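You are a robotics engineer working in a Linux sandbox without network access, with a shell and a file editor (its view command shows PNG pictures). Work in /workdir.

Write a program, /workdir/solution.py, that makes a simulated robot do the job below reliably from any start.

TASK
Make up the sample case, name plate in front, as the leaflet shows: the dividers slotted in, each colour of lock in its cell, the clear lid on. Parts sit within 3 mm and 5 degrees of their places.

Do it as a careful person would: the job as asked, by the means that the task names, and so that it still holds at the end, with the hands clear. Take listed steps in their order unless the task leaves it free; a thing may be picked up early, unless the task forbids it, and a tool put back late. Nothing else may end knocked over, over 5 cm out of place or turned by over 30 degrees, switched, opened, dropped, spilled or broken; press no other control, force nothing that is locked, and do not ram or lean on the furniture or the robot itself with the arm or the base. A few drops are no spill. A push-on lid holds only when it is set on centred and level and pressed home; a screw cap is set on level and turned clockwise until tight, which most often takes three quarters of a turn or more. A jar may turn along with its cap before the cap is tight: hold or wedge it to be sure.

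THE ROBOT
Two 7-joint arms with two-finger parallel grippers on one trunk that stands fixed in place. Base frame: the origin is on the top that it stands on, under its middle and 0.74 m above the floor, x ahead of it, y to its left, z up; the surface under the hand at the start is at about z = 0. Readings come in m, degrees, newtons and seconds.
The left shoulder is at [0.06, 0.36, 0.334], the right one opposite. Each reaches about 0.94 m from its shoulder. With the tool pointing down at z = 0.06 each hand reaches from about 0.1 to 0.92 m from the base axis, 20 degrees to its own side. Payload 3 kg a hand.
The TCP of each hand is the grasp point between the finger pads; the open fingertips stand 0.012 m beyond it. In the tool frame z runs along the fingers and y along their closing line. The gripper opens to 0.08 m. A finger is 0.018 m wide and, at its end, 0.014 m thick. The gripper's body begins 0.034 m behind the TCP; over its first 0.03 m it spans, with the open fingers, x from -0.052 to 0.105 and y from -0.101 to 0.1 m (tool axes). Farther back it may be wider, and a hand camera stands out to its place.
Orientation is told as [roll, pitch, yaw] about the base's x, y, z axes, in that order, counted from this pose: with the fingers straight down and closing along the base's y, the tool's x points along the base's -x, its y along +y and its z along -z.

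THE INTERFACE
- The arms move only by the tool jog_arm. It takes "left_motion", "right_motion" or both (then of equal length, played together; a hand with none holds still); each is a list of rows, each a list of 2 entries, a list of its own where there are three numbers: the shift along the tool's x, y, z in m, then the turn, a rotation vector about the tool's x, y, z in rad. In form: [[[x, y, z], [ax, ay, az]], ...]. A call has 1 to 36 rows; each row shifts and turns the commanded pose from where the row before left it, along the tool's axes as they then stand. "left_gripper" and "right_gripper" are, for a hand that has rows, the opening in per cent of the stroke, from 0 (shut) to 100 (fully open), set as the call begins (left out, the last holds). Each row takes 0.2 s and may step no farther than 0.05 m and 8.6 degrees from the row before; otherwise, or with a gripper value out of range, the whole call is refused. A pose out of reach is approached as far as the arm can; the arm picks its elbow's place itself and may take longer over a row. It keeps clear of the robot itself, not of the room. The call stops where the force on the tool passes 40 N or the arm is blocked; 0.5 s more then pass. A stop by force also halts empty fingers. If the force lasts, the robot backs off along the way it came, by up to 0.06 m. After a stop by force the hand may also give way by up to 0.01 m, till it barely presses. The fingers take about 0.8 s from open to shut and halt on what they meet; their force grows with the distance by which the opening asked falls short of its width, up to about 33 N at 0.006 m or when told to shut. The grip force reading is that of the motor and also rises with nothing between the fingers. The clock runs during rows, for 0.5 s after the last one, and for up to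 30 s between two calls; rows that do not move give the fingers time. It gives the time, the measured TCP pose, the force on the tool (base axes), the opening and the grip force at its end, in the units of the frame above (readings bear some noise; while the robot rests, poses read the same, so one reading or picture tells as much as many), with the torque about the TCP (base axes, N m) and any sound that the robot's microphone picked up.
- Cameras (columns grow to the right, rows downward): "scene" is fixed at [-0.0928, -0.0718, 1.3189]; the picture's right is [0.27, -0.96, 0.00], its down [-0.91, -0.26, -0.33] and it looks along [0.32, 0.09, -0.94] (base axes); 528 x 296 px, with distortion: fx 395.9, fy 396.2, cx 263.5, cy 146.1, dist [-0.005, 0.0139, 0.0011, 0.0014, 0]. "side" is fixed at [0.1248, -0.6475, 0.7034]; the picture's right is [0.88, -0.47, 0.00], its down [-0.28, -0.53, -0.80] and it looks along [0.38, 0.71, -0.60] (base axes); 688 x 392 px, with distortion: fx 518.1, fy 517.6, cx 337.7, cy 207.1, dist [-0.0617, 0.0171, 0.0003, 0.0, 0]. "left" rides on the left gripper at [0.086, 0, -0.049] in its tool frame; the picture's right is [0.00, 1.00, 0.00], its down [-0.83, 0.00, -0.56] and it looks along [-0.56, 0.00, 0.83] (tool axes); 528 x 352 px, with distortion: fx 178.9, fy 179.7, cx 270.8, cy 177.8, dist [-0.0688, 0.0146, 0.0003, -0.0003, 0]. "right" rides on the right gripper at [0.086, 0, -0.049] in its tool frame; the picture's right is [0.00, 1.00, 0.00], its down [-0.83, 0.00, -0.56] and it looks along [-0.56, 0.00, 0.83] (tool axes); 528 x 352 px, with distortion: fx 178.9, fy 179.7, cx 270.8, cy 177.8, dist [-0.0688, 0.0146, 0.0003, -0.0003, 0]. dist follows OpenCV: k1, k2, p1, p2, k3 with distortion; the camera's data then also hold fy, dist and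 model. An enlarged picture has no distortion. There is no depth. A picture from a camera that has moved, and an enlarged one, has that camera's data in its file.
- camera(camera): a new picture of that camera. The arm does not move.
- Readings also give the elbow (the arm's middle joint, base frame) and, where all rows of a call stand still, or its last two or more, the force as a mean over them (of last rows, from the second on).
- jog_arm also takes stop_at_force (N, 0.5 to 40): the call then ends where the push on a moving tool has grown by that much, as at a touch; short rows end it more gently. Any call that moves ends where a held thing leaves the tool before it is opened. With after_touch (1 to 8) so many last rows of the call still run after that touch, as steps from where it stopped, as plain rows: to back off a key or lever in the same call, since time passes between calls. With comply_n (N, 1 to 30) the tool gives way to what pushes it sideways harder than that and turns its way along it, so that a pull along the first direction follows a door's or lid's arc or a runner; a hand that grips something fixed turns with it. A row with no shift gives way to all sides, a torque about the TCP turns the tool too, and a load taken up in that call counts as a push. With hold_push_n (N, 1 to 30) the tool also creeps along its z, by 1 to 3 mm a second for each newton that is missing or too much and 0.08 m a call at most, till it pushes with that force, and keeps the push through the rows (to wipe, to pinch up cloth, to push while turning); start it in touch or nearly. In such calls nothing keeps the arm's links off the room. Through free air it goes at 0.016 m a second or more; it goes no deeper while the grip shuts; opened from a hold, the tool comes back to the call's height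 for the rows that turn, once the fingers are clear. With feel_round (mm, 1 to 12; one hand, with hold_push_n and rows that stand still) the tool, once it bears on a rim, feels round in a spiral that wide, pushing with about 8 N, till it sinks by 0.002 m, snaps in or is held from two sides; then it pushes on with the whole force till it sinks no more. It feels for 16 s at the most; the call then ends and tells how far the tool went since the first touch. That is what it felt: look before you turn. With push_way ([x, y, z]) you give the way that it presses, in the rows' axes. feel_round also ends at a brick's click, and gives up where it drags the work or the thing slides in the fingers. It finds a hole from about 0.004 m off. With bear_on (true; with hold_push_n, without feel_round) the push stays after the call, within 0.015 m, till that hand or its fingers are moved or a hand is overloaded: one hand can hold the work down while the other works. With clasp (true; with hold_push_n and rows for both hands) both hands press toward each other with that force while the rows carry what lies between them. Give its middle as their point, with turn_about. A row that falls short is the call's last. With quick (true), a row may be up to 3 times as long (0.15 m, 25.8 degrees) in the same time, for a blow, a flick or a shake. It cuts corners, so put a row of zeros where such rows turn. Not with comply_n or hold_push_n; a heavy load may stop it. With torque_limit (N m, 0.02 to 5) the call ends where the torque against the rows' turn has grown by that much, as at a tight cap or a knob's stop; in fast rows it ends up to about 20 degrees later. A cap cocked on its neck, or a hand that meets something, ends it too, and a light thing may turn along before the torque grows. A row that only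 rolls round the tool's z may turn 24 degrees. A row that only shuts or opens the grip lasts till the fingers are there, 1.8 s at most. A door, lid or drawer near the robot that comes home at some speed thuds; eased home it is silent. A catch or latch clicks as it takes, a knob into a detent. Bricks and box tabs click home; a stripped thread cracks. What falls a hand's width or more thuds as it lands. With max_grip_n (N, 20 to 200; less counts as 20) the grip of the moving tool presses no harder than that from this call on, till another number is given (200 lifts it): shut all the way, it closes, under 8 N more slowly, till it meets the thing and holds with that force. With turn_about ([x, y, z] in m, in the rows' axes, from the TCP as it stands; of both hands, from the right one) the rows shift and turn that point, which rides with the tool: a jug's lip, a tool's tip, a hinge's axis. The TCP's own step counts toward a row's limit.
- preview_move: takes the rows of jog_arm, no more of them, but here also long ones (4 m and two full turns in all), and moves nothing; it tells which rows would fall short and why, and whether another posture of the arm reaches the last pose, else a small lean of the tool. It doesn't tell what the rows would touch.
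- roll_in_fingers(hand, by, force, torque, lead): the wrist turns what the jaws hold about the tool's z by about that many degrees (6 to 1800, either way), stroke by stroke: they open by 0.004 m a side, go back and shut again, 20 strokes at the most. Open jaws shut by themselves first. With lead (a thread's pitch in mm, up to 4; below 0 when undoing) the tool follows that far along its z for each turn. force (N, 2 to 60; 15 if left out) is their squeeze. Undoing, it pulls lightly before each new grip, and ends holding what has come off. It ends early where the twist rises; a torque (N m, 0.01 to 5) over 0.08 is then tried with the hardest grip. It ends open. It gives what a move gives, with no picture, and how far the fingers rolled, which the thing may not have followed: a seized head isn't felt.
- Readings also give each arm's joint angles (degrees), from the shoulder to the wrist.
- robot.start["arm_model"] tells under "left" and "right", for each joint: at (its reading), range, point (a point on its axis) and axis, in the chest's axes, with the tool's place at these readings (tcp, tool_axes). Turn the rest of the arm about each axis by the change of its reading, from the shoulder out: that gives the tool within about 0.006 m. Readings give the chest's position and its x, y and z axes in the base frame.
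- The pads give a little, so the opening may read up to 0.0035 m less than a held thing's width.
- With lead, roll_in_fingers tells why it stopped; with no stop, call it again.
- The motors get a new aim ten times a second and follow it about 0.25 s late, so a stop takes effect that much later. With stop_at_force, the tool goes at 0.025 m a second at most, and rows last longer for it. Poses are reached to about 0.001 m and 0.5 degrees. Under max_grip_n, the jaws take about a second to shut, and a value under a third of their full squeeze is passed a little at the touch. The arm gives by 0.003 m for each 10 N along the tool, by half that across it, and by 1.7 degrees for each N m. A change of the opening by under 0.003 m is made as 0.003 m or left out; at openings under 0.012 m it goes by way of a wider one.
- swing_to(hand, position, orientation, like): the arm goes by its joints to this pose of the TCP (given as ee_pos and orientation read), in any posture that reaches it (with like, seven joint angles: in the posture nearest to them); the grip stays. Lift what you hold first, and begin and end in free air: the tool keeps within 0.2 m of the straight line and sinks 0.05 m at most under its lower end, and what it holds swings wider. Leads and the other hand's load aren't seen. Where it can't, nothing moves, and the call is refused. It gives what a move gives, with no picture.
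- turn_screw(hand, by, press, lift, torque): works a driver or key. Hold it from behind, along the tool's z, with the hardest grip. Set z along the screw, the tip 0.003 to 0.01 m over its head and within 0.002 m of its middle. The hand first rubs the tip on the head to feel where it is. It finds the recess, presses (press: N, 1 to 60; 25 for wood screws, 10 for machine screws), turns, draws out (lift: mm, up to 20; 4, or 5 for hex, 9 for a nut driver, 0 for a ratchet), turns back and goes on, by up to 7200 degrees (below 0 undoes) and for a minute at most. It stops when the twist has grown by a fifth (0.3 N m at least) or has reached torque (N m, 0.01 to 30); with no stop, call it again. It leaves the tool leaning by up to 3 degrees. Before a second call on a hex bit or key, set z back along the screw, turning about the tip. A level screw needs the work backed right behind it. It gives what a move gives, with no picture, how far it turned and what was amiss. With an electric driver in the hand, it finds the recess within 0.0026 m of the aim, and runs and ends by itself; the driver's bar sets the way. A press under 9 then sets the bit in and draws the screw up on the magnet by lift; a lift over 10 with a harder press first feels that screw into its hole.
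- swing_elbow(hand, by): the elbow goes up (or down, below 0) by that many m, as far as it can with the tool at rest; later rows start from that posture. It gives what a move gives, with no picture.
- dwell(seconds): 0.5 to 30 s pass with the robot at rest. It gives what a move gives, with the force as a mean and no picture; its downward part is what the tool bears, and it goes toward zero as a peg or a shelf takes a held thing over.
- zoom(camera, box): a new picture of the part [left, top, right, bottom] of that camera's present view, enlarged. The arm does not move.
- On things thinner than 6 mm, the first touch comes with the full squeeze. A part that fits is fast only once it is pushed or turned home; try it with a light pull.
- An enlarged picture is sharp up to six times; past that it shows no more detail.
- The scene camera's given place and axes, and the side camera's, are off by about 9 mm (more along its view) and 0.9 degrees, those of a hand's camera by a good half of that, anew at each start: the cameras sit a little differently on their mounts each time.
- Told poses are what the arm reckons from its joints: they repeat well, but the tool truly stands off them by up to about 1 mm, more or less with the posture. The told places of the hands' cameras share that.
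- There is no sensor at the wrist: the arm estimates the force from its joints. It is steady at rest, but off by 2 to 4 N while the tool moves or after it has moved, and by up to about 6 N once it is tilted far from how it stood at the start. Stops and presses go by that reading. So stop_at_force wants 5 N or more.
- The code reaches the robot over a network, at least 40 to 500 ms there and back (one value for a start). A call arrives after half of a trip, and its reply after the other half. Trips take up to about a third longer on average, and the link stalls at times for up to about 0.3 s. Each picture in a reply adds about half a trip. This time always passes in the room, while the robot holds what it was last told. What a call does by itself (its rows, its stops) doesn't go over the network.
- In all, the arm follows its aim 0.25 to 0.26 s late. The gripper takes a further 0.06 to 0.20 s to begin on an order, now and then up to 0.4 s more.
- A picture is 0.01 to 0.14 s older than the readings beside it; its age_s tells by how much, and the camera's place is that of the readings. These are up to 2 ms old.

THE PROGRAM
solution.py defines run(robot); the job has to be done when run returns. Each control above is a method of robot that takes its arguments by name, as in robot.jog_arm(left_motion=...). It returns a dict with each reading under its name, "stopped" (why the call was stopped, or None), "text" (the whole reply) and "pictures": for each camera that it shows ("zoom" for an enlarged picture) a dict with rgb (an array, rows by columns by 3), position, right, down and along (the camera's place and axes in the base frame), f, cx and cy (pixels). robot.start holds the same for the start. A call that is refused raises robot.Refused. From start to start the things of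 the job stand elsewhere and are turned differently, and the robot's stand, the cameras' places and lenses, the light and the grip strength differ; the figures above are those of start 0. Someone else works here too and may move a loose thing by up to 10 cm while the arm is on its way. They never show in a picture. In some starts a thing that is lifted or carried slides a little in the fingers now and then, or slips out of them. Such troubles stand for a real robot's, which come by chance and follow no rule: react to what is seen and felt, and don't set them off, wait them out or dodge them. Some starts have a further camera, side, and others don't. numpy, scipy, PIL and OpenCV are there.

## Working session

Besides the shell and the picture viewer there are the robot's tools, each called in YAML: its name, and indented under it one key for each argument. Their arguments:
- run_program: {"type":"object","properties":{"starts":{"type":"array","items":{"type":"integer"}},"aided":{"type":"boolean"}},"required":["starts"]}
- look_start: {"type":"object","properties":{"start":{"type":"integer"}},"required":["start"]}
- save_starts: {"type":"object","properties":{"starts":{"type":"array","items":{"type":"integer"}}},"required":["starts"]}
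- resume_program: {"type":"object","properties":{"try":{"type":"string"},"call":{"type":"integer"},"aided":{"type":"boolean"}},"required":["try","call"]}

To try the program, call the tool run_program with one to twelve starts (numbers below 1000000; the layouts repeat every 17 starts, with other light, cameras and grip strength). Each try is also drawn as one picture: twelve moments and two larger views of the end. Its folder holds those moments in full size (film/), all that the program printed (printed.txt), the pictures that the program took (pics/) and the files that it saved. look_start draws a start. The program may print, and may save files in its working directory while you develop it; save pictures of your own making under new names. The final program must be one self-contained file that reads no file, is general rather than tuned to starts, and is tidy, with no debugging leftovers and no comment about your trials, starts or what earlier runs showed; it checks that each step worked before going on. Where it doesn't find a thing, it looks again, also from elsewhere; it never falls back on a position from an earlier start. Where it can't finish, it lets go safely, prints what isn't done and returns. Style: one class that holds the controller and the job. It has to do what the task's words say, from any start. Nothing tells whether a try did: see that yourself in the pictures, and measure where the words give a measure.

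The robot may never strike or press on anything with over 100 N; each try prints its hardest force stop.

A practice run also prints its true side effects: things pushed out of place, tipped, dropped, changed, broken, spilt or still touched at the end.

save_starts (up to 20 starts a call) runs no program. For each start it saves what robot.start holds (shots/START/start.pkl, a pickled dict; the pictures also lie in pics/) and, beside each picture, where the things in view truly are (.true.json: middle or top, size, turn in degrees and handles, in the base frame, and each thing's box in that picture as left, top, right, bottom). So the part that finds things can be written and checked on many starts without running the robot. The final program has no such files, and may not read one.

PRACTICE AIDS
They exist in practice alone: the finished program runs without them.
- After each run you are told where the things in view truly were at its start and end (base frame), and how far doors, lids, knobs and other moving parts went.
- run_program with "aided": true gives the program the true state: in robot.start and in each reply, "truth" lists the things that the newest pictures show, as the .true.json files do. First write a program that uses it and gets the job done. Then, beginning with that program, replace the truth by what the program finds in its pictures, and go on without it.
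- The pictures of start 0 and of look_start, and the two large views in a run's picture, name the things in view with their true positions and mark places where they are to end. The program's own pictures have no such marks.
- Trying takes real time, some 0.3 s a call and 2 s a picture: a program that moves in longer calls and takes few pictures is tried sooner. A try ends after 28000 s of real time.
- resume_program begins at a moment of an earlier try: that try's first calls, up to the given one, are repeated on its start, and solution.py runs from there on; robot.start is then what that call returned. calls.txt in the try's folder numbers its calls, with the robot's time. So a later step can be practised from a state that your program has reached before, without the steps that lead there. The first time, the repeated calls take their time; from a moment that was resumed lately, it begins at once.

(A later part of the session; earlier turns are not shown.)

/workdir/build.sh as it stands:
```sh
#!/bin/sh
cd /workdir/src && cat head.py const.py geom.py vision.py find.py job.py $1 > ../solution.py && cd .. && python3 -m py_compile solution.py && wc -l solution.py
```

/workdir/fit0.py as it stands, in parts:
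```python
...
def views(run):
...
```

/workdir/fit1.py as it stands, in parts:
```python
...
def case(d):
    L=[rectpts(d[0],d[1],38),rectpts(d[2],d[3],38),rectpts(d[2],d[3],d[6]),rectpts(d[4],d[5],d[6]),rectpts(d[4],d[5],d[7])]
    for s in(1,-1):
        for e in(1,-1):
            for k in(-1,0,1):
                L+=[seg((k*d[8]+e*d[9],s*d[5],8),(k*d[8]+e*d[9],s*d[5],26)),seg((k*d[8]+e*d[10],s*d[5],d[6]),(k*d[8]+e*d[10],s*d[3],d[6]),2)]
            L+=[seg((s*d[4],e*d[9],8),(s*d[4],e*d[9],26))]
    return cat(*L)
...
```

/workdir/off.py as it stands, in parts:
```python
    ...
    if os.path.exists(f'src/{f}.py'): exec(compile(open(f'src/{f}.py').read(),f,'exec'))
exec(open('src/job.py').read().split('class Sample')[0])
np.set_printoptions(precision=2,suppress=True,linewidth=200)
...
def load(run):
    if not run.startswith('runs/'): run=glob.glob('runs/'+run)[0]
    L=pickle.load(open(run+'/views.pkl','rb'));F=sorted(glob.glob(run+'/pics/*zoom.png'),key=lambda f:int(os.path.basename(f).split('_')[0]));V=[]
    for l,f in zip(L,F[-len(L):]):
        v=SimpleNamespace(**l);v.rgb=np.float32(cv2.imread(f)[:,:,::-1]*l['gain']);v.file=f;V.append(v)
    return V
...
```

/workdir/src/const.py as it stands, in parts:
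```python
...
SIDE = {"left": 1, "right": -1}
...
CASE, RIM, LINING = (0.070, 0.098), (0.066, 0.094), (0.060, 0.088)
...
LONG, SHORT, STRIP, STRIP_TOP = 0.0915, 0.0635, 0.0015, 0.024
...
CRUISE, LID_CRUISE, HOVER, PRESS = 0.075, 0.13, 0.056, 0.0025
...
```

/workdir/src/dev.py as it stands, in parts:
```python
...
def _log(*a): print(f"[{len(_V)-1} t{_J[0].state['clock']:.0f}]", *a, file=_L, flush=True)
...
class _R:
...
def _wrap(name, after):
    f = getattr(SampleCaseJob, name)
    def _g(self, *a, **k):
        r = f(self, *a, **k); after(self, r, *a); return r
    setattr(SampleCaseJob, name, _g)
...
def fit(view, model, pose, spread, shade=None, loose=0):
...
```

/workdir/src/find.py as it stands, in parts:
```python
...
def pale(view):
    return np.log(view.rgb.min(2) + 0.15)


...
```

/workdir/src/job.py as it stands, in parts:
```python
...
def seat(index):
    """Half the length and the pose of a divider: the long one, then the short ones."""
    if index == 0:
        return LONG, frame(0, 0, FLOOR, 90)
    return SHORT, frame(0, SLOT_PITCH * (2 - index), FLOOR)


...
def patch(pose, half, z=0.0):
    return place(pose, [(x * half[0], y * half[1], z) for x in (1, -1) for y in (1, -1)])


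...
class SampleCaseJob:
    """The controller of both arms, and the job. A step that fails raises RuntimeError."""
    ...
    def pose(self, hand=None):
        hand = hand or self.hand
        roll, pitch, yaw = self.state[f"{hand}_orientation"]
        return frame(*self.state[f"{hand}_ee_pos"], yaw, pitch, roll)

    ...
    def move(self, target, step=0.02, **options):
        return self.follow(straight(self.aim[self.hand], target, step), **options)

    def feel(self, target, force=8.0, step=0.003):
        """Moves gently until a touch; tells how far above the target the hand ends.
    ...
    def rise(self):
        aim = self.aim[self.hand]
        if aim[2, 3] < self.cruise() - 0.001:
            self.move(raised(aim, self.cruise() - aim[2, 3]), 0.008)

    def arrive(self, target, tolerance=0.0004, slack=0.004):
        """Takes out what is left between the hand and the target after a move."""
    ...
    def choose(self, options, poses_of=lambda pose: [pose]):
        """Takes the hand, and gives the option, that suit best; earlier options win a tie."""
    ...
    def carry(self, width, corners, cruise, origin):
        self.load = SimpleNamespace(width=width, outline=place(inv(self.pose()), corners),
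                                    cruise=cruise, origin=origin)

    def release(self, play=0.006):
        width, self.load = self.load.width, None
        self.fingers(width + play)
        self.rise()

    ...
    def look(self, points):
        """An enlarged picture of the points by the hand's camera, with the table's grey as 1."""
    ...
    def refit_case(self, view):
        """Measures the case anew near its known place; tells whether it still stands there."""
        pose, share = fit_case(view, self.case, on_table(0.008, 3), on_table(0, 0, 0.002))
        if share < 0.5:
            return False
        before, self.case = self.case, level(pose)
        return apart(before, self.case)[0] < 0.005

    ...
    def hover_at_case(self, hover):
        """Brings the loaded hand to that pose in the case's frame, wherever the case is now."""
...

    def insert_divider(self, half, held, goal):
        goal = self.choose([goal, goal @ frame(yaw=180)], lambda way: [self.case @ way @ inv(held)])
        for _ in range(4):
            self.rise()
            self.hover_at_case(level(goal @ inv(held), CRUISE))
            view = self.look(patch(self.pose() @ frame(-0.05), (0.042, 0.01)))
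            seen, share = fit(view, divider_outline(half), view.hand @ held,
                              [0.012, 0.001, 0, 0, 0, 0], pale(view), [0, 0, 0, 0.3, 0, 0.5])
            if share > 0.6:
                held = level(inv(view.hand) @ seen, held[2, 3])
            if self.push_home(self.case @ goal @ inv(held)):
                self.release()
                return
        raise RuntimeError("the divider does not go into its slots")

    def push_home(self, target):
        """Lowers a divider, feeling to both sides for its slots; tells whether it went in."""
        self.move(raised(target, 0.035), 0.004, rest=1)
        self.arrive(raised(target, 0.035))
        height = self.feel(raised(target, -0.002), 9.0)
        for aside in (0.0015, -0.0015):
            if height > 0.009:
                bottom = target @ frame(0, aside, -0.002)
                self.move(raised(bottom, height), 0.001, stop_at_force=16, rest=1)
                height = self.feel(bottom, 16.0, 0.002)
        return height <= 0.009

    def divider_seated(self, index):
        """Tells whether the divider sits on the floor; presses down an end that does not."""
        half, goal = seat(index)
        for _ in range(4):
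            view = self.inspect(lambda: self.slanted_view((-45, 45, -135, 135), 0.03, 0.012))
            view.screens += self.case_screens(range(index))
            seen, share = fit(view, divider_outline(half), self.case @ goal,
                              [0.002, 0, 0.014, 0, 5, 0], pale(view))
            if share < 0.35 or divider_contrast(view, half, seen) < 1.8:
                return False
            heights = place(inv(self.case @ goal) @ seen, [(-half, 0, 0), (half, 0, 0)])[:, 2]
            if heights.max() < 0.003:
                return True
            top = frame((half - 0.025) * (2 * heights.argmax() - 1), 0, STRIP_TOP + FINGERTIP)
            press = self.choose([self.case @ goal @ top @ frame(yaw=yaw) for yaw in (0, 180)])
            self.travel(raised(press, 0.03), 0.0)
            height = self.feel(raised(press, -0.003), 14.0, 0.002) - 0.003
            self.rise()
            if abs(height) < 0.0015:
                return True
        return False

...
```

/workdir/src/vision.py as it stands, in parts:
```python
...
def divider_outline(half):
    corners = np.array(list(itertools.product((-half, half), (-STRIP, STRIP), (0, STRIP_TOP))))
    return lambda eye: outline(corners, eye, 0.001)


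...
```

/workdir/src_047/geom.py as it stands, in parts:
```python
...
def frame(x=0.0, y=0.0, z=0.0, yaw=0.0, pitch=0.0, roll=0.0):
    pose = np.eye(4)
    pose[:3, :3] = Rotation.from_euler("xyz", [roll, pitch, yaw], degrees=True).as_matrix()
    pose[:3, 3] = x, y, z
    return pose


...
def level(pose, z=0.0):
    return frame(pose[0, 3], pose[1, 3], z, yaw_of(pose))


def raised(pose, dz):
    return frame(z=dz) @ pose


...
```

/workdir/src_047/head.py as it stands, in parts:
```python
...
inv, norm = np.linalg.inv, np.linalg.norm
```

View /workdir/runs/073_start1/film.png

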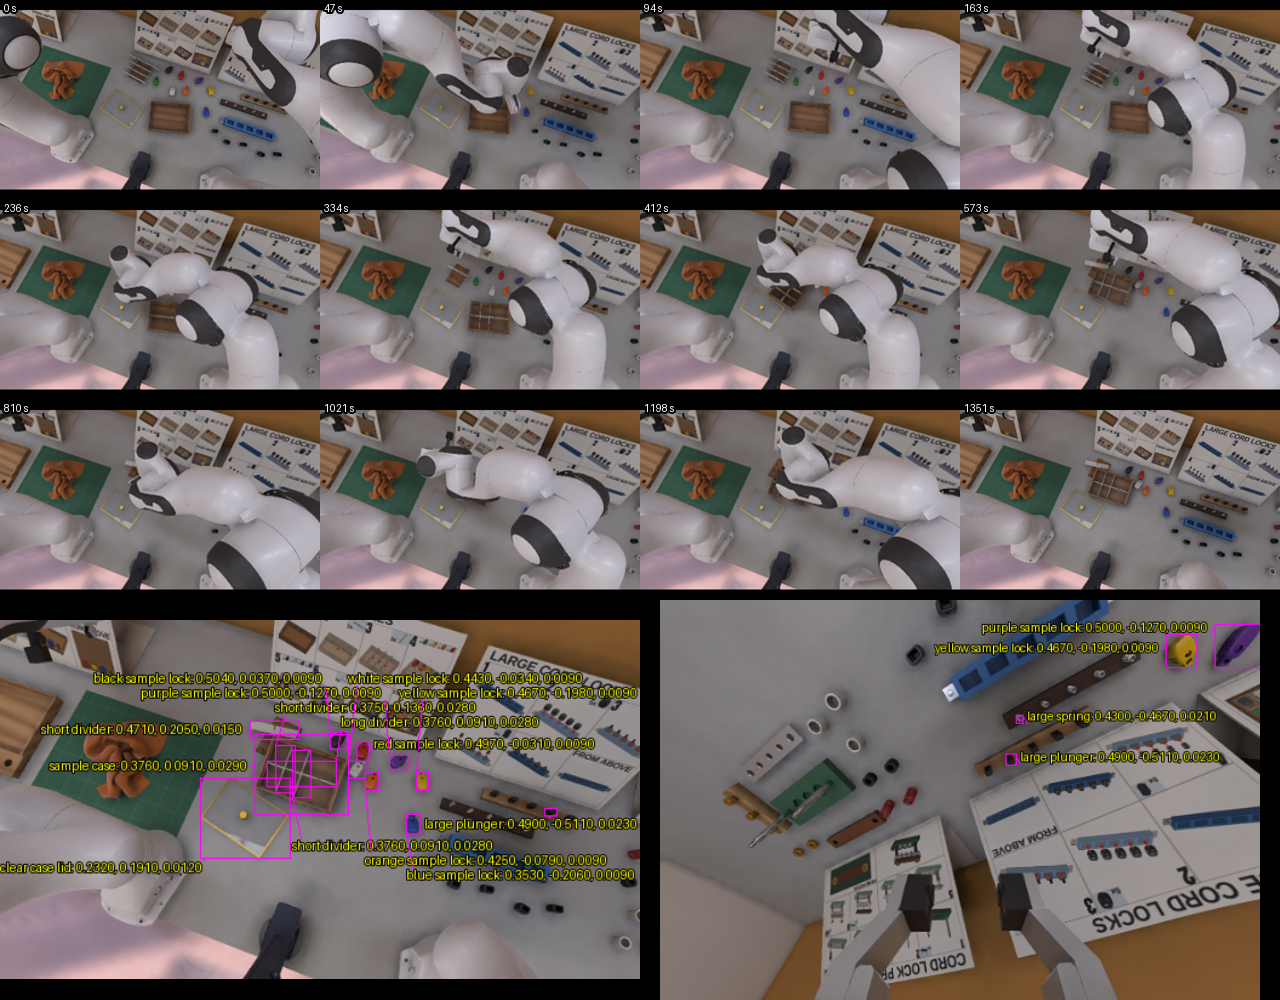

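```bash
cd /workdir && python3 - <<'E'
s=open('src/job.py').read()
a=s.index('    def insert_divider(self'); b=s.index('    def divider_seated(self')
new='''    def insert_divider(self, half, held, goal):
        goal = self.choose([goal, goal @ frame(yaw=180)], lambda way: [self.case @ way @ inv(held)])
        self.rise()
        self.hover_at_case(level(goal @ inv(held), CRUISE))
        view = self.look(patch(self.pose() @ frame(-0.05), (0.042, 0.01)))
        seen, share = fit(view, divider_outline(half), view.hand @ held,
                          [0.012, 0.001, 0, 0, 0, 0], pale(view), [0, 0, 0, 0.3, 0, 0.5])
        if share > 0.6:
            held = level(inv(view.hand) @ seen, held[2, 3])
        target = self.case @ goal @ inv(held)
        self.move(raised(target, 0.035), 0.004, rest=1)
        self.arrive(raised(target, 0.035))
        if self.feel(raised(target, -0.002), 9.0) > 0.009 and self.draw_out():
            raise RuntimeError("the divider has missed its slots")
        self.release()

    def draw_out(self):
        """Lifts a divider and tells whether it came free; goes back if the case comes along."""
        below = self.pose()
        self.rise()
        free = self.refit_case(self.look(patch(self.case, np.add(CASE, 0.01), 0.03)))
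        if not free:
            self.feel(below)
        return free

'''
s=s[:a]+new+s[b:]
open('src/job.py','w').write(s)
E
cat > src/exp5.py <<'E'

_ONLY = 'divider'; _DONE = set()
_hov = SampleCaseJob.hover_at_case; _seen = []
def _hover(j, hover):
    _hov(j, hover); f = _sys._getframe(1)
    if f.f_code.co_name != 'insert_divider': return
    half, goal = f.f_locals['half'], f.f_locals['goal']; k = half, round(goal[1, 3], 3)
    if k not in _seen:
        _seen.append(k); rng = np.random.default_rng(int(abs(j.case[0, 3]) * 1e7))
        pivot = rng.choice([-half, half]); err = rng.choice([-1, 1]) * rng.uniform(.0018, .003); along = rng.choice([0, 0, -.002, .002])
        _log('INJECT', round(pivot, 3), f'{err * 1000:.1f}/{along * 1000:.0f}')
        j.case = j.case @ goal @ frame(pivot + along, yaw=np.degrees(err / 2 / half)) @ frame(-pivot) @ inv(goal)
SampleCaseJob.hover_at_case = _hover
_wrap('draw_out', lambda s, r, *a: _log('DRAW', r))
E
./build.sh "dev.py exp5.py"
cat > inj.sh <<'E'
for d in runs/$1_start*; do echo == $d; grep -E "INJECT|feel insert_div|feel divider_seated|DRAW|fit insert_div|refit_case<draw_out|TROUBLE|STEP slot" $d/dev.txt | awk '/INJECT/{printf " %s %s inj %s %s:", $1,$2,$4,$5} /feel insert/{printf " %s",$5} /feel divider_s/{printf " press %s",$5} /DRAW/{printf " free=%s;",$4} /fit insert/{printf " (tilt %s)",$NF} /draw_out/{match($0,/\] [0-9.]+ err/); printf " (case %s tilt %s)",substr($0,RSTART+2,4),$NF} /TROUBLE/{printf " TROUBLE"} /STEP/{printf " => %s\n",$NF}'; done
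E
chmod +x inj.sh
```

```text
1850 solution.py
```

run_program:
  starts: [1,2,3,5,6,7]
  aided: true

```text
start 1: the program ran to its end; ended at 702 s after 267 calls; force stops 0; side effects: none; picture: runs/074_start1/film.png
truly, at the start (base frame, m): sample case middle [0.264, -0.045, 0.019], turned -76.0 degrees; long divider middle [0.494, 0.172, 0.017], turned -100.0 degrees; short divider middle [0.399, 0.188, 0.017], turned -100.0 degrees; short divider middle [0.43, 0.183, 0.017], turned -100.0 degrees; short divider middle [0.462, 0.177, 0.017], turned -100.0 degrees; red sample lock middle [0.497, -0.031, 0.009], turned -85.0 degrees; orange sample lock middle [0.425, -0.079, 0.009], turned -95.0 degrees; yellow sample lock middle [0.467, -0.198, 0.009], turned -68.0 degrees; green sample lock middle [0.422, 0.081, 0.009], turned -88.0 degrees; blue sample lock middle [0.353, -0.206, 0.009], turned -69.0 degrees; purple sample lock middle [0.5, -0.127, 0.009], turned -127.0 degrees; white sample lock middle [0.399, -0.016, 0.009], turned -84.0 degrees; black sample lock middle [0.504, 0.037, 0.009], turned -117.0 degrees; clear case lid middle [0.233, 0.192, 0.012], turned -104.0 degrees; sample leaflet middle [0.649, 0.046, 0.133], turned -90.0 degrees; lock leaflet middle [0.639, -0.42, 0.133], turned -90.0 degrees
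truly, at the end (base frame, m): sample case middle [0.265, -0.046, 0.019], turned -75.0 degrees; long divider middle [0.266, -0.046, 0.018], turned -75.0 degrees; short divider middle [0.254, -0.003, 0.018], turned -165.0 degrees; short divider middle [0.266, -0.046, 0.018], turned -165.0 degrees; short divider middle [0.277, -0.089, 0.018], turned -165.0 degrees; red sample lock middle [0.497, -0.031, 0.009], turned -85.0 degrees; orange sample lock middle [0.425, -0.079, 0.009], turned -95.0 degrees; yellow sample lock middle [0.467, -0.198, 0.009], turned -68.0 degrees; green sample lock middle [0.422, 0.081, 0.009], turned -88.0 degrees; blue sample lock middle [0.353, -0.206, 0.009], turned -69.0 degrees; purple sample lock middle [0.5, -0.127, 0.009], turned -127.0 degrees; white sample lock middle [0.399, -0.016, 0.009], turned -84.0 degrees; black sample lock middle [0.504, 0.037, 0.009], turned -117.0 degrees; clear case lid middle [0.233, 0.192, 0.012], turned -104.0 degrees; large spring middle [0.43, -0.467, 0.021], turned -90.0 degrees; large plunger middle [0.49, -0.511, 0.023], turned -90.0 degrees
slot in divider 2: the divider has missed its slots
slot in divider 3: the divider has missed its slots
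slot in divider 4: the divider has missed its slots
The case is made up.
13 worst mm 295.3 deg 52 tilt 0

start 2: the program ran to its end; ended at 460 s after 195 calls; force stops 0; side effects: none; picture: runs/074_start2/film.png
truly, at the start (base frame, m): sample case middle [0.273, -0.037, 0.019], turned -85.0 degrees; long divider middle [0.474, 0.185, 0.017], turned -107.0 degrees; short divider middle [0.382, 0.213, 0.017], turned -107.0 degrees; short divider middle [0.413, 0.204, 0.017], turned -107.0 degrees; short divider middle [0.443, 0.195, 0.017], turned -107.0 degrees; red sample lock middle [0.496, -0.006, 0.009], turned 97.0 degrees; orange sample lock middle [0.344, -0.192, 0.009], turned -128.0 degrees; yellow sample lock middle [0.494, -0.136, 0.009], turned -95.0 degrees; green sample lock middle [0.402, 0.042, 0.009], turned -84.0 degrees; blue sample lock middle [0.43, -0.079, 0.009], turned -61.0 degrees; purple sample lock middle [0.418, -0.17, 0.009], turned -58.0 degrees; white sample lock middle [0.409, -0.017, 0.009], turned -92.0 degrees; black sample lock middle [0.489, 0.064, 0.009], turned -93.0 degrees; clear case lid middle [0.223, 0.205, 0.012], turned -94.0 degrees; sample leaflet middle [0.648, 0.113, 0.133], turned -90.0 degrees; lock leaflet middle [0.639, -0.42, 0.133], turned -90.0 degrees
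truly, at the end (base frame, m): sample case middle [0.275, -0.037, 0.019], turned -86.0 degrees; long divider middle [0.275, -0.037, 0.018], turned -86.0 degrees; short divider middle [0.272, 0.007, 0.018], turned -176.0 degrees; short divider middle [0.275, -0.037, 0.018], turned -176.0 degrees; short divider middle [0.279, -0.082, 0.018], turned -177.0 degrees; red sample lock middle [0.496, -0.006, 0.009], turned 97.0 degrees; orange sample lock middle [0.344, -0.192, 0.009], turned -128.0 degrees; yellow sample lock middle [0.494, -0.136, 0.009], turned -95.0 degrees; green sample lock middle [0.402, 0.042, 0.009], turned -84.0 degrees; blue sample lock middle [0.43, -0.079, 0.009], turned -61.0 degrees; purple sample lock middle [0.418, -0.17, 0.009], turned -58.0 degrees; white sample lock middle [0.409, -0.017, 0.009], turned -92.0 degrees; black sample lock middle [0.489, 0.064, 0.009], turned -93.0 degrees; clear case lid middle [0.223, 0.205, 0.012], turned -94.0 degrees; large spring middle [0.43, -0.467, 0.021], turned -90.0 degrees; large plunger middle [0.49, -0.511, 0.023], turned -90.0 degrees
slot in divider 3: the divider has missed its slots
The case is made up.
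13 worst mm 293.8 deg 177 tilt 0

start 3: the program ran to its end; ended at 737 s after 323 calls; force stops 0; side effects: none; picture: runs/074_start3/film.png
truly, at the start (base frame, m): sample case middle [0.27, -0.037, 0.019], turned -84.0 degrees; long divider middle [0.49, 0.22, 0.017], turned -91.0 degrees; short divider middle [0.394, 0.222, 0.017], turned -91.0 degrees; short divider middle [0.426, 0.221, 0.017], turned -91.0 degrees; short divider middle [0.458, 0.22, 0.017], turned -91.0 degrees; red sample lock middle [0.493, -0.023, 0.009], turned -93.0 degrees; orange sample lock middle [0.405, -0.075, 0.009], turned -97.0 degrees; yellow sample lock middle [0.489, -0.19, 0.009], turned 21.0 degrees; green sample lock middle [0.407, 0.05, 0.009], turned -63.0 degrees; blue sample lock middle [0.385, -0.183, 0.009], turned -51.0 degrees; purple sample lock middle [0.493, -0.116, 0.009], turned -75.0 degrees; white sample lock middle [0.412, -0.014, 0.009], turned -77.0 degrees; black sample lock middle [0.485, 0.061, 0.009], turned -69.0 degrees; clear case lid middle [0.287, 0.189, 0.012], turned -86.0 degrees; large spring middle [0.43, -0.283, 0.021], turned -90.0 degrees; sample leaflet middle [0.641, 0.076, 0.133], turned -90.0 degrees
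truly, at the end (base frame, m): sample case middle [0.269, -0.04, 0.019], turned -84.0 degrees; long divider middle [0.27, -0.04, 0.018], turned -84.0 degrees; short divider middle [0.265, 0.005, 0.018], turned -174.0 degrees; short divider middle [0.27, -0.04, 0.018], turned -174.0 degrees; short divider middle [0.275, -0.084, 0.018], turned -174.0 degrees; red sample lock middle [0.493, -0.023, 0.009], turned -93.0 degrees; orange sample lock middle [0.405, -0.075, 0.009], turned -97.0 degrees; yellow sample lock middle [0.489, -0.19, 0.009], turned 21.0 degrees; green sample lock middle [0.407, 0.05, 0.009], turned -63.0 degrees; blue sample lock middle [0.385, -0.183, 0.009], turned -51.0 degrees; purple sample lock middle [0.493, -0.116, 0.009], turned -75.0 degrees; white sample lock middle [0.412, -0.014, 0.009], turned -77.0 degrees; black sample lock middle [0.485, 0.061, 0.009], turned -69.0 degrees; clear case lid middle [0.287, 0.189, 0.012], turned -86.0 degrees; large spring middle [0.43, -0.467, 0.021], turned -90.0 degrees; large plunger middle [0.49, -0.511, 0.023], turned -90.0 degrees
slot in divider 1: the divider has missed its slots
slot in divider 2: the divider has missed its slots
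slot in divider 3: the divider has missed its slots
slot in divider 4: the divider has missed its slots
The case is made up.
13 worst mm 293.9 deg 105 tilt 0

start 5: the program ran to its end; ended at 938 s after 361 calls; force stops 3, the hardest at 40 N; side effects: none; picture: runs/074_start5/film.png
truly, at the start (base frame, m): sample case middle [0.265, -0.131, 0.019], turned -77.0 degrees; long divider middle [0.493, 0.192, 0.017], turned -82.0 degrees; short divider middle [0.398, 0.179, 0.017], turned -82.0 degrees; short divider middle [0.43, 0.183, 0.017], turned -82.0 degrees; short divider middle [0.462, 0.187, 0.017], turned -82.0 degrees; red sample lock middle [0.472, 0.07, 0.009], turned -90.0 degrees; orange sample lock middle [0.424, -0.116, 0.009], turned -94.0 degrees; yellow sample lock middle [0.503, -0.191, 0.009], turned -87.0 degrees; green sample lock middle [0.408, 0.056, 0.009], turned -87.0 degrees; blue sample lock middle [0.423, -0.199, 0.009], turned -59.0 degrees; purple sample lock middle [0.502, -0.084, 0.009], turned -91.0 degrees; white sample lock middle [0.431, -0.019, 0.009], turned -77.0 degrees; black sample lock middle [0.503, -0.005, 0.009], turned -96.0 degrees; clear case lid middle [0.258, 0.135, 0.012], turned -118.0 degrees; sample leaflet middle [0.639, 0.01, 0.133], turned -90.0 degrees; large spring middle [0.43, -0.333, 0.021], turned -90.0 degrees
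truly, at the end (base frame, m): sample case middle [0.261, -0.128, 0.019], turned -76.0 degrees; long divider middle [0.261, -0.128, 0.018], turned -76.0 degrees; short divider middle [0.25, -0.084, 0.018], turned -166.0 degrees; short divider middle [0.261, -0.128, 0.018], turned 14.0 degrees; short divider middle [0.272, -0.171, 0.018], turned -166.0 degrees; red sample lock middle [0.472, 0.07, 0.009], turned -90.0 degrees; orange sample lock middle [0.42, -0.118, 0.009], turned -96.0 degrees; yellow sample lock middle [0.503, -0.191, 0.009], turned -87.0 degrees; green sample lock middle [0.408, 0.056, 0.009], turned -87.0 degrees; blue sample lock middle [0.423, -0.199, 0.009], turned -59.0 degrees; purple sample lock middle [0.502, -0.084, 0.009], turned -91.0 degrees; white sample lock middle [0.442, -0.019, 0.009], turned -79.0 degrees; black sample lock middle [0.503, -0.005, 0.009], turned -96.0 degrees; clear case lid middle [0.256, 0.134, 0.012], turned -118.0 degrees; large spring middle [0.43, -0.517, 0.021], turned -90.0 degrees; large spring middle [0.43, -0.471, 0.021], turned -90.0 degrees
slot in divider 2: the divider has missed its slots
slot in divider 2: the fingers did not get hold of the fallen divider
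slot in divider 2: the fingers did not get hold of it
slot in divider 4: the divider has missed its slots
slot in divider 4: the fingers did not get hold of the fallen divider
The case is made up.
13 worst mm 321.4 deg 42 tilt 0

start 6: the program ran to its end; ended at 478 s after 190 calls; force stops 0; side effects: none; picture: runs/074_start6/film.png
truly, at the start (base frame, m): sample case middle [0.267, -0.062, 0.019], turned -114.0 degrees; long divider middle [0.476, 0.21, 0.017], turned -104.0 degrees; short divider middle [0.383, 0.232, 0.017], turned -104.0 degrees; short divider middle [0.414, 0.225, 0.017], turned -104.0 degrees; short divider middle [0.445, 0.217, 0.017], turned -104.0 degrees; red sample lock middle [0.496, -0.012, 0.009], turned -90.0 degrees; orange sample lock middle [0.428, -0.075, 0.009], turned -92.0 degrees; yellow sample lock middle [0.497, -0.199, 0.009], turned -121.0 degrees; green sample lock middle [0.386, 0.093, 0.009], turned -95.0 degrees; blue sample lock middle [0.415, -0.136, 0.009], turned -64.0 degrees; purple sample lock middle [0.503, -0.071, 0.009], turned -103.0 degrees; white sample lock middle [0.416, -0.009, 0.009], turned -85.0 degrees; black sample lock middle [0.485, 0.042, 0.009], turned -94.0 degrees; clear case lid middle [0.224, 0.2, 0.012], turned -123.0 degrees; sample leaflet middle [0.642, 0.061, 0.133], turned -90.0 degrees; lock leaflet middle [0.639, -0.42, 0.133], turned -90.0 degrees
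truly, at the end (base frame, m): sample case middle [0.269, -0.063, 0.019], turned -116.0 degrees; long divider middle [0.269, -0.064, 0.018], turned -116.0 degrees; short divider middle [0.289, -0.023, 0.018], turned 154.0 degrees; short divider middle [0.27, -0.064, 0.018], turned 154.0 degrees; short divider middle [0.249, -0.104, 0.018], turned 154.0 degrees; red sample lock middle [0.496, -0.012, 0.009], turned -90.0 degrees; orange sample lock middle [0.428, -0.075, 0.009], turned -92.0 degrees; yellow sample lock middle [0.497, -0.199, 0.009], turned -121.0 degrees; green sample lock middle [0.386, 0.093, 0.009], turned -95.0 degrees; blue sample lock middle [0.415, -0.136, 0.009], turned -64.0 degrees; purple sample lock middle [0.503, -0.071, 0.009], turned -103.0 degrees; white sample lock middle [0.416, -0.009, 0.009], turned -85.0 degrees; black sample lock middle [0.485, 0.042, 0.009], turned -94.0 degrees; clear case lid middle [0.224, 0.2, 0.012], turned -123.0 degrees; large spring middle [0.43, -0.467, 0.021], turned -90.0 degrees; large plunger middle [0.49, -0.511, 0.023], turned -90.0 degrees
slot in divider 1: the divider has missed its slots
The case is made up.
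13 worst mm 312.2 deg 52 tilt 0

start 7: the program ran to its end; ended at 550 s after 239 calls; force stops 0; side effects: none; picture: runs/074_start7/film.png
truly, at the start (base frame, m): sample case middle [0.284, -0.032, 0.019], turned -81.0 degrees; long divider middle [0.485, 0.288, 0.017], turned -91.0 degrees; short divider middle [0.389, 0.29, 0.017], turned -91.0 degrees; short divider middle [0.421, 0.289, 0.017], turned -91.0 degrees; short divider middle [0.453, 0.289, 0.017], turned -91.0 degrees; red sample lock middle [0.505, 0.037, 0.009], turned -89.0 degrees; orange sample lock middle [0.424, -0.038, 0.009], turned -121.0 degrees; yellow sample lock middle [0.503, -0.121, 0.009], turned -95.0 degrees; green sample lock middle [0.43, 0.154, 0.009], turned 14.0 degrees; blue sample lock middle [0.414, -0.135, 0.009], turned 88.0 degrees; purple sample lock middle [0.501, -0.019, 0.009], turned -80.0 degrees; white sample lock middle [0.413, 0.035, 0.009], turned -94.0 degrees; black sample lock middle [0.497, 0.12, 0.009], turned -93.0 degrees; clear case lid middle [0.253, 0.209, 0.012], turned -53.0 degrees; lock leaflet middle [0.639, -0.37, 0.133], turned -90.0 degrees; large plunger middle [0.49, -0.323, 0.023], turned -90.0 degrees
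truly, at the end (base frame, m): sample case middle [0.284, -0.036, 0.019], turned -82.0 degrees; long divider middle [0.284, -0.036, 0.018], turned -82.0 degrees; short divider middle [0.278, 0.008, 0.018], turned -172.0 degrees; short divider middle [0.285, -0.036, 0.018], turned -172.0 degrees; short divider middle [0.291, -0.08, 0.018], turned -172.0 degrees; red sample lock middle [0.505, 0.037, 0.009], turned -89.0 degrees; orange sample lock middle [0.424, -0.038, 0.009], turned -121.0 degrees; yellow sample lock middle [0.503, -0.121, 0.009], turned -95.0 degrees; green sample lock middle [0.43, 0.154, 0.009], turned 14.0 degrees; blue sample lock middle [0.414, -0.135, 0.009], turned 88.0 degrees; purple sample lock middle [0.501, -0.019, 0.009], turned -80.0 degrees; white sample lock middle [0.413, 0.035, 0.009], turned -94.0 degrees; black sample lock middle [0.497, 0.12, 0.009], turned -93.0 degrees; clear case lid middle [0.253, 0.209, 0.012], turned -53.0 degrees; large plunger middle [0.49, -0.461, 0.023], turned -90.0 degrees; large spring middle [0.43, -0.417, 0.021], turned -90.0 degrees
slot in divider 3: the divider has missed its slots
slot in divider 4: the divider has missed its slots
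The case is made up.
13 worst mm 325.6 deg 170 tilt 0
```

```bash
cd /workdir && ./inj.sh 074
```

```text
== runs/074_start1
 [18 t193] inj -0.092 2.3/-2: (tilt 0) 1.8 => True
 [23 t251] inj -0.064 -1.8/2: (tilt 0) 22.2 (case 0.93 tilt 0) free=True; TROUBLE (tilt 0) 1.8 press 3.3 => True
 [37 t415] inj 0.064 2.4/0: (tilt 0) 16.2 (case 0.90 tilt 0) free=True; TROUBLE (tilt 0) 2.0 => True
 [51 t570] inj -0.064 -2.9/0: (tilt 2) 21.5 (case 0.92 tilt 0) free=True; TROUBLE (tilt 0) 2.3 => True
== runs/074_start2
 [16 t146] inj 0.092 -2.4/0: (tilt 0) 2.1 => True
 [21 t200] inj 0.064 -2.7/2: (tilt 0) 5.5 press 3.3 => True
 [26 t272] inj 0.064 -2.6/0: (tilt 0) 16.0 (case 0.95 tilt 0) free=True; TROUBLE (tilt 0) 1.8 => True
 [40 t430] inj -0.064 -1.9/2: (tilt 0) 1.9 => True
== runs/074_start3
 [18 t168] inj 0.092 2.9/-2: (tilt 0) 17.6 (case 0.95 tilt 0) free=True; TROUBLE (tilt 0) 2.0 => True
 [32 t313] inj 0.064 -2.4/-2: (tilt 0) 17.1 (case 0.93 tilt 0) free=True; TROUBLE (tilt 0) 2.4 => True
 [47 t457] inj 0.064 -2.6/2: (tilt 0) 20.0 (case 0.88 tilt 0) free=True; TROUBLE (tilt 0) 1.8 => True
 [62 t618] inj -0.064 -2.8/0: (tilt 0) 25.6 (case 0.90 tilt 0) free=True; TROUBLE (tilt 0) 2.0 => True
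== runs/074_start5
 [18 t179] inj -0.092 2.5/-2: (tilt 0) 1.9 => True
 [23 t230] inj 0.064 -2.5/0: (tilt 0) 16.9 (case 0.94 tilt 0) free=True; TROUBLE TROUBLE TROUBLE (tilt 1) 4.8 => True
 [46 t629] inj -0.064 2.5/0: (tilt 0) 2.1 => True
 [51 t678] inj 0.064 2.6/-2: (tilt 0) 17.4 (case 0.89 tilt 0) free=True; TROUBLE TROUBLE (tilt 3) 4.5 => True
== runs/074_start6
 [18 t185] inj 0.092 -2.5/-2: (tilt 0) 16.6 (case 0.94 tilt 0) free=True; TROUBLE (tilt 0) 1.9 => True
 [32 t347] inj -0.064 -2.0/2: (tilt 0) 1.9 => True
 [37 t395] inj -0.064 -2.2/2: (tilt 0) 1.6 => True
 [42 t450] inj -0.064 -2.4/0: (tilt 1) 2.1 => True
== runs/074_start7
 [18 t173] inj -0.092 2.7/-2: (tilt 0) 2.0 => True
 [23 t223] inj -0.064 -2.8/0: (tilt 0) 2.3 => True
 [28 t278] inj 0.064 -2.4/0: (tilt 0) 16.8 (case 0.92 tilt 0) free=True; TROUBLE (tilt 0) 2.1 => True
 [42 t432] inj -0.064 -2.5/2: (tilt 1) 25.4 (case 0.94 tilt 0) free=True; TROUBLE (tilt 0) 2.0 => True
```

```bash
cd /workdir && grep -E "STOP.*limit|feel let_go|TROUBLE|DRAW|stray \(|pinch " runs/074_start5/dev.txt | sed 's/the force on the tool passed its//; s/(the readings are from after the//' | cut -c1-190; echo; for d in runs/074_start*; do echo $d; grep -E "feel let_go" $d/dev.txt | cut -c1-110; done
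```

```text
[25 t247] DRAW True
[25 t263] feel let_go<attempt<run 9.9 [0.1 0.3 9.9 0.  0.1 0. ] [0.5, 0.0, 0.3]
[25 t266] TROUBLE the divider has missed its slots left 
[28 t287] stray (array([369.5, 182. ,  14.3, -82.7]), np.True_, -2) [([0.36, 0.179, 0.012], -83.0, 130)]
[29 t292] stray (array([369.8, 180.1,  19.6, -83. ]), np.True_, 0) [([0.36, 0.179, 0.012], -83.0, 130)]
[29 t317] pinch left 0.0026
[29 t322] TROUBLE the fingers did not get hold of the fallen divider left 
[32 t342] stray (array([358.1, 167. ,  36. ,  97.8]), np.False_, 0) [([0.362, 0.178, 0.012], -82.0, 180)]
[33 t349] stray (array([362.3, 178.7,   0.1,  97.6]), np.False_, 0) [([0.362, 0.178, 0.012], -82.0, 180)]
[33 t371] pinch left 0.0026
[35 t409] stray (array([296.6, -35.4,  40.7, -31.5]), np.True_, 2) [([0.292, -0.045, 0.039], 149.0, 90)]
[35 t429] STOP follow<fingers<grasp stopped in row 1 (left hand):  limit at 40 N   [0.239, -0.0138, 0.0501] [1.3, 0.2, -1.8] 0.0304
[35 t434] TROUBLE the fingers did not get hold of it left 
[37 t446] stray (array([297.7, -36.1,  42.1, -31.8]), np.True_, 2) [([0.292, -0.046, 0.039], 149.0, 90)]
[38 t456] stray (array([297.5, -35.9,  39.4, -30.9]), np.True_, 1) [([0.292, -0.046, 0.039], 149.0, 90)]
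[38 t480] pinch left 0.0228
[39 t498] STOP follow<fingers<release stopped in row 1 (left hand):  limit at 40 N   [0.2496, -0.0199, 0.05] [0.6, -0.9, -0.5] 0.0297
[40 t507] stray (array([299.1, -36.6,  39.3, -31.4]), np.True_, 1) [([0.294, -0.046, 0.039], 149.0, 90)]
[53 t690] DRAW True
[53 t706] feel let_go<attempt<run 9.6 [ 0.3  0.6  9.6  0.2 -0.2  0. ] [-0.5, -0.6, 0.6]
[53 t709] TROUBLE the divider has missed its slots left 
[56 t729] stray (array([434.6, 181.5,  28.4, -82.2]), np.True_, 6) [([0.427, 0.184, 0.013], -80.0, 115)]
[57 t735] stray (array([437.5, 186. ,  18.2, -80.4]), np.True_, 2) [([0.427, 0.184, 0.013], -80.0, 115)]
[57 t758] pinch left 0.0
[57 t760] TROUBLE the fingers did not get hold of the fallen divider left 
[59 t773] stray (array([384.3, -38.8,   3.4, 101.3]), np.True_, 2) [([0.395, -0.036, 0.002], -80.0, 90)]
[60 t779] stray (array([383.6, -37.8,   1.5, 100.3]), np.True_, 0) [([0.395, -0.036, 0.002], -80.0, 90)]
[60 t794] STOP follow<move<feel stopped in row 16 (left hand):  limit at 40 N  [0.3859, 0.0146, 0.0125] [0.7, -0.6, 0.4] 0.035
[60 t803] pinch left 0.0228
[62 t834] stray (array([293.8, -34.8,  39.6, -31. ]), np.True_, 2) [([0.289, -0.045, 0.039], 149.0, 90)]

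runs/074_start1
[25 t284] feel let_go<attempt<run 2.7 [ 2.   0.1  2.7 -0.3 -0.   0.3] [1.8, 2.2, 2.7]
[39 t448] feel let_go<attempt<run 3.5 [0.  0.4 3.5 0.2 0.2 0.1] [-0.6, -0.2, -0.5]
[53 t604] feel let_go<attempt<run 2.3 [ 1.1 -0.5  2.3  0.   0.7 -0.1] [-1.2, 0.8, 2.3]
runs/074_start2
[28 t303] feel let_go<attempt<run 3.4 [-0.2 -0.   3.4 -0.1 -0.1  0.2] [0.0, -0.9, 0.5]
runs/074_start3
[20 t196] feel let_go<attempt<run 5.1 [ 0.3 -0.3  5.1 -0.2 -0.3  0.3] [0.0, 0.0, 2.3]
[34 t339] feel let_go<attempt<run 2.6 [ 0.6 -0.3  2.6  0.  -0.3  0.2] [2.2, -0.2, 1.7]
[49 t490] feel let_go<attempt<run 8.9 [ 0.8  0.3  8.9 -0.1  0.1 -0.2] [0.3, 0.3, 1.2]
[64 t638] feel let_go<attempt<run 3.0 [-0.3 -0.3  3.  -0.2  0.5 -0.1] [-0.5, 0.3, 5.8]
runs/074_start5
[25 t263] feel let_go<attempt<run 9.9 [0.1 0.3 9.9 0.  0.1 0. ] [0.5, 0.0, 0.3]
[53 t706] feel let_go<attempt<run 9.6 [ 0.3  0.6  9.6  0.2 -0.2  0. ] [-0.5, -0.6, 0.6]
runs/074_start6
[20 t217] feel let_go<attempt<run 4.0 [ 1.3 -0.7  4.  -0.3 -0.6  0.1] [1.1, 0.0, 6.4]
runs/074_start7
[30 t310] feel let_go<attempt<run 3.0 [-0.6  0.5  3.  -0.   0.3  0.1] [1.3, 1.1, 0.2]
[44 t459] feel let_go<attempt<run 8.3 [ 0.5 -0.5  8.3  0.   0.  -0. ] [0.8, 2.3, 1.3]
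```

View /workdir/runs/074_start5/film.png

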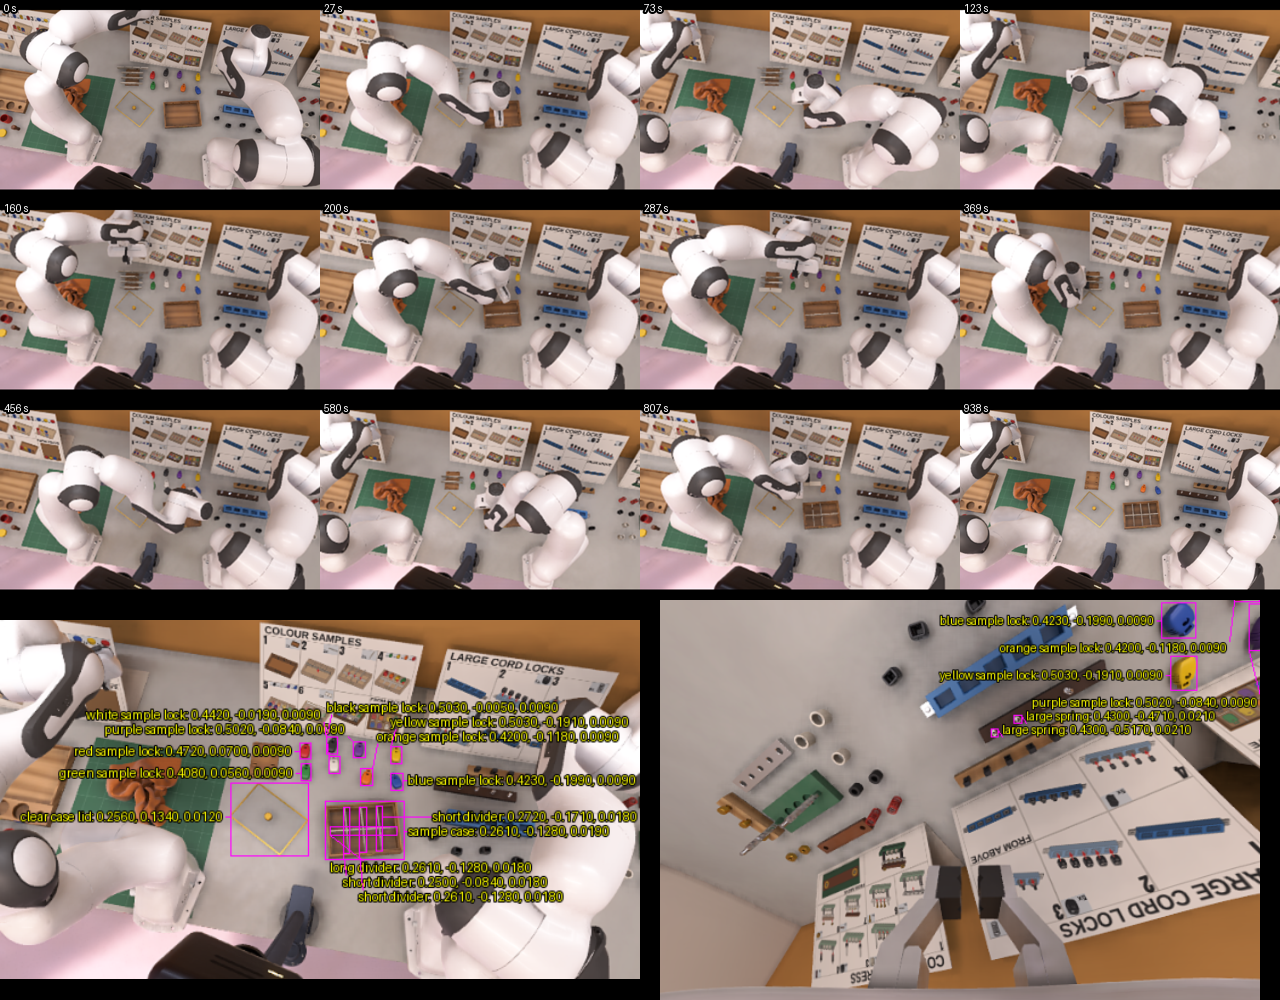

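```bash
cd /workdir && awk '$2>385 && $2<403' runs/073_start1/calls.txt; grep -E "mount (left|right)|find_leaflet" runs/073_start1/dev.txt; python3 - <<'E'
import pickle,numpy as np
V=pickle.load(open('runs/073_start1/views.pkl','rb'))
v=V[34]; print(v['tag']); c=v['case']; print(c[:2,3], np.degrees(np.arctan2(c[1,0],c[0,0])))
m=np.linalg.inv(v['hand'])@v['eye']
open('src/exp6.py','w').write(f'''
_ONLY = 'divider 4'; _DONE = set(); _SET = {{'hand': 'right', 'rack': frame(.422, .182, 0, -9), 'tries': [itertools.count(1) for _ in range(4)]}}
_run = run
def run(robot):
    j = SampleCaseJob(_R(robot)); _J.append(j)
    j.robot.start = dict(robot.start, pictures={{h: robot.camera(camera=h)['pictures'][h] for h in SIDE}})
    j.state.update(robot.dwell(seconds=.5)); j.aim = {{h: j.pose(h) for h in SIDE}}
    j.mount['right'] = np.array({m.tolist()}); j.case = j.facing = j.case_home = np.array({c.tolist()})
    j.carry(2 * STRIP, patch(j.case @ seat(3)[1], (SHORT, STRIP)), CRUISE, None)
    _log('DRAW', j.draw_out()); j.release(); _log('SEATED', j.divider_seated(3))
''')
E
./build.sh "dev.py exp6.py"
```

```text
144 385.4 s dwell
145 387.2 s jog_arm
146 389.0 s jog_arm
147 391.0 s dwell
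148 392.8 s jog_arm
149 394.8 s dwell
150 396.6 s jog_arm
151 398.3 s jog_arm
152 398.8 s zoom
153 401.8 s jog_arm
154 402.2 s zoom
[5 t41] mount left [ 4.4 -0.2 10.6 -0.1  0.1 -0.3] [265.1 -44.7   0.    0.    0.   14.4]
[11 t84] mount right [ 0.6  0.9  7.8 -0.2  0.5  0.5] [265.  -44.7   0.    0.    0.   14.5]
[13 t100] find_leaflet [ 540.5 -280.2    0. ]
insert_divider<slot_divider<attempt
[ 0.26405346 -0.04507702] 14.124100927971481
1846 solution.py
```

resume_program:
  try: "073_start1"
  call: 149
  aided: true

```text
start 1: the program ran to its end; ended at 527 s after 53 calls; force stops 0; side effects: none; picture: runs/075_start1/film.png
truly, at the start (base frame, m): sample case middle [0.264, -0.045, 0.019], turned -76.0 degrees; long divider middle [0.494, 0.172, 0.017], turned -100.0 degrees; short divider middle [0.399, 0.188, 0.017], turned -100.0 degrees; short divider middle [0.43, 0.183, 0.017], turned -100.0 degrees; short divider middle [0.462, 0.177, 0.017], turned -100.0 degrees; red sample lock middle [0.497, -0.031, 0.009], turned -85.0 degrees; orange sample lock middle [0.425, -0.079, 0.009], turned -95.0 degrees; yellow sample lock middle [0.467, -0.198, 0.009], turned -68.0 degrees; green sample lock middle [0.422, 0.081, 0.009], turned -88.0 degrees; blue sample lock middle [0.353, -0.206, 0.009], turned -69.0 degrees; purple sample lock middle [0.5, -0.127, 0.009], turned -127.0 degrees; white sample lock middle [0.399, -0.016, 0.009], turned -84.0 degrees; black sample lock middle [0.504, 0.037, 0.009], turned -117.0 degrees; clear case lid middle [0.233, 0.192, 0.012], turned -104.0 degrees; sample leaflet middle [0.649, 0.046, 0.133], turned -90.0 degrees; lock leaflet middle [0.639, -0.42, 0.133], turned -90.0 degrees
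truly, at the end (base frame, m): sample case middle [0.266, -0.047, 0.019], turned -77.0 degrees; long divider middle [0.267, -0.047, 0.018], turned -77.0 degrees; short divider middle [0.256, -0.003, 0.018], turned -166.0 degrees; short divider middle [0.266, -0.047, 0.018], turned -166.0 degrees; short divider middle [0.276, -0.09, 0.035], turned -165.0 degrees; red sample lock middle [0.497, -0.031, 0.009], turned -85.0 degrees; orange sample lock middle [0.425, -0.079, 0.009], turned -95.0 degrees; yellow sample lock middle [0.467, -0.198, 0.009], turned -68.0 degrees; green sample lock middle [0.422, 0.081, 0.009], turned -88.0 degrees; blue sample lock middle [0.353, -0.206, 0.009], turned -69.0 degrees; purple sample lock middle [0.5, -0.127, 0.009], turned -127.0 degrees; white sample lock middle [0.399, -0.016, 0.009], turned -84.0 degrees; black sample lock middle [0.504, 0.037, 0.009], turned -117.0 degrees; clear case lid middle [0.233, 0.192, 0.012], turned -104.0 degrees; large housing middle [0.275, -0.27, 0.018], turned -76.0 degrees; large spring middle [0.43, -0.283, 0.021], turned -90.0 degrees
```

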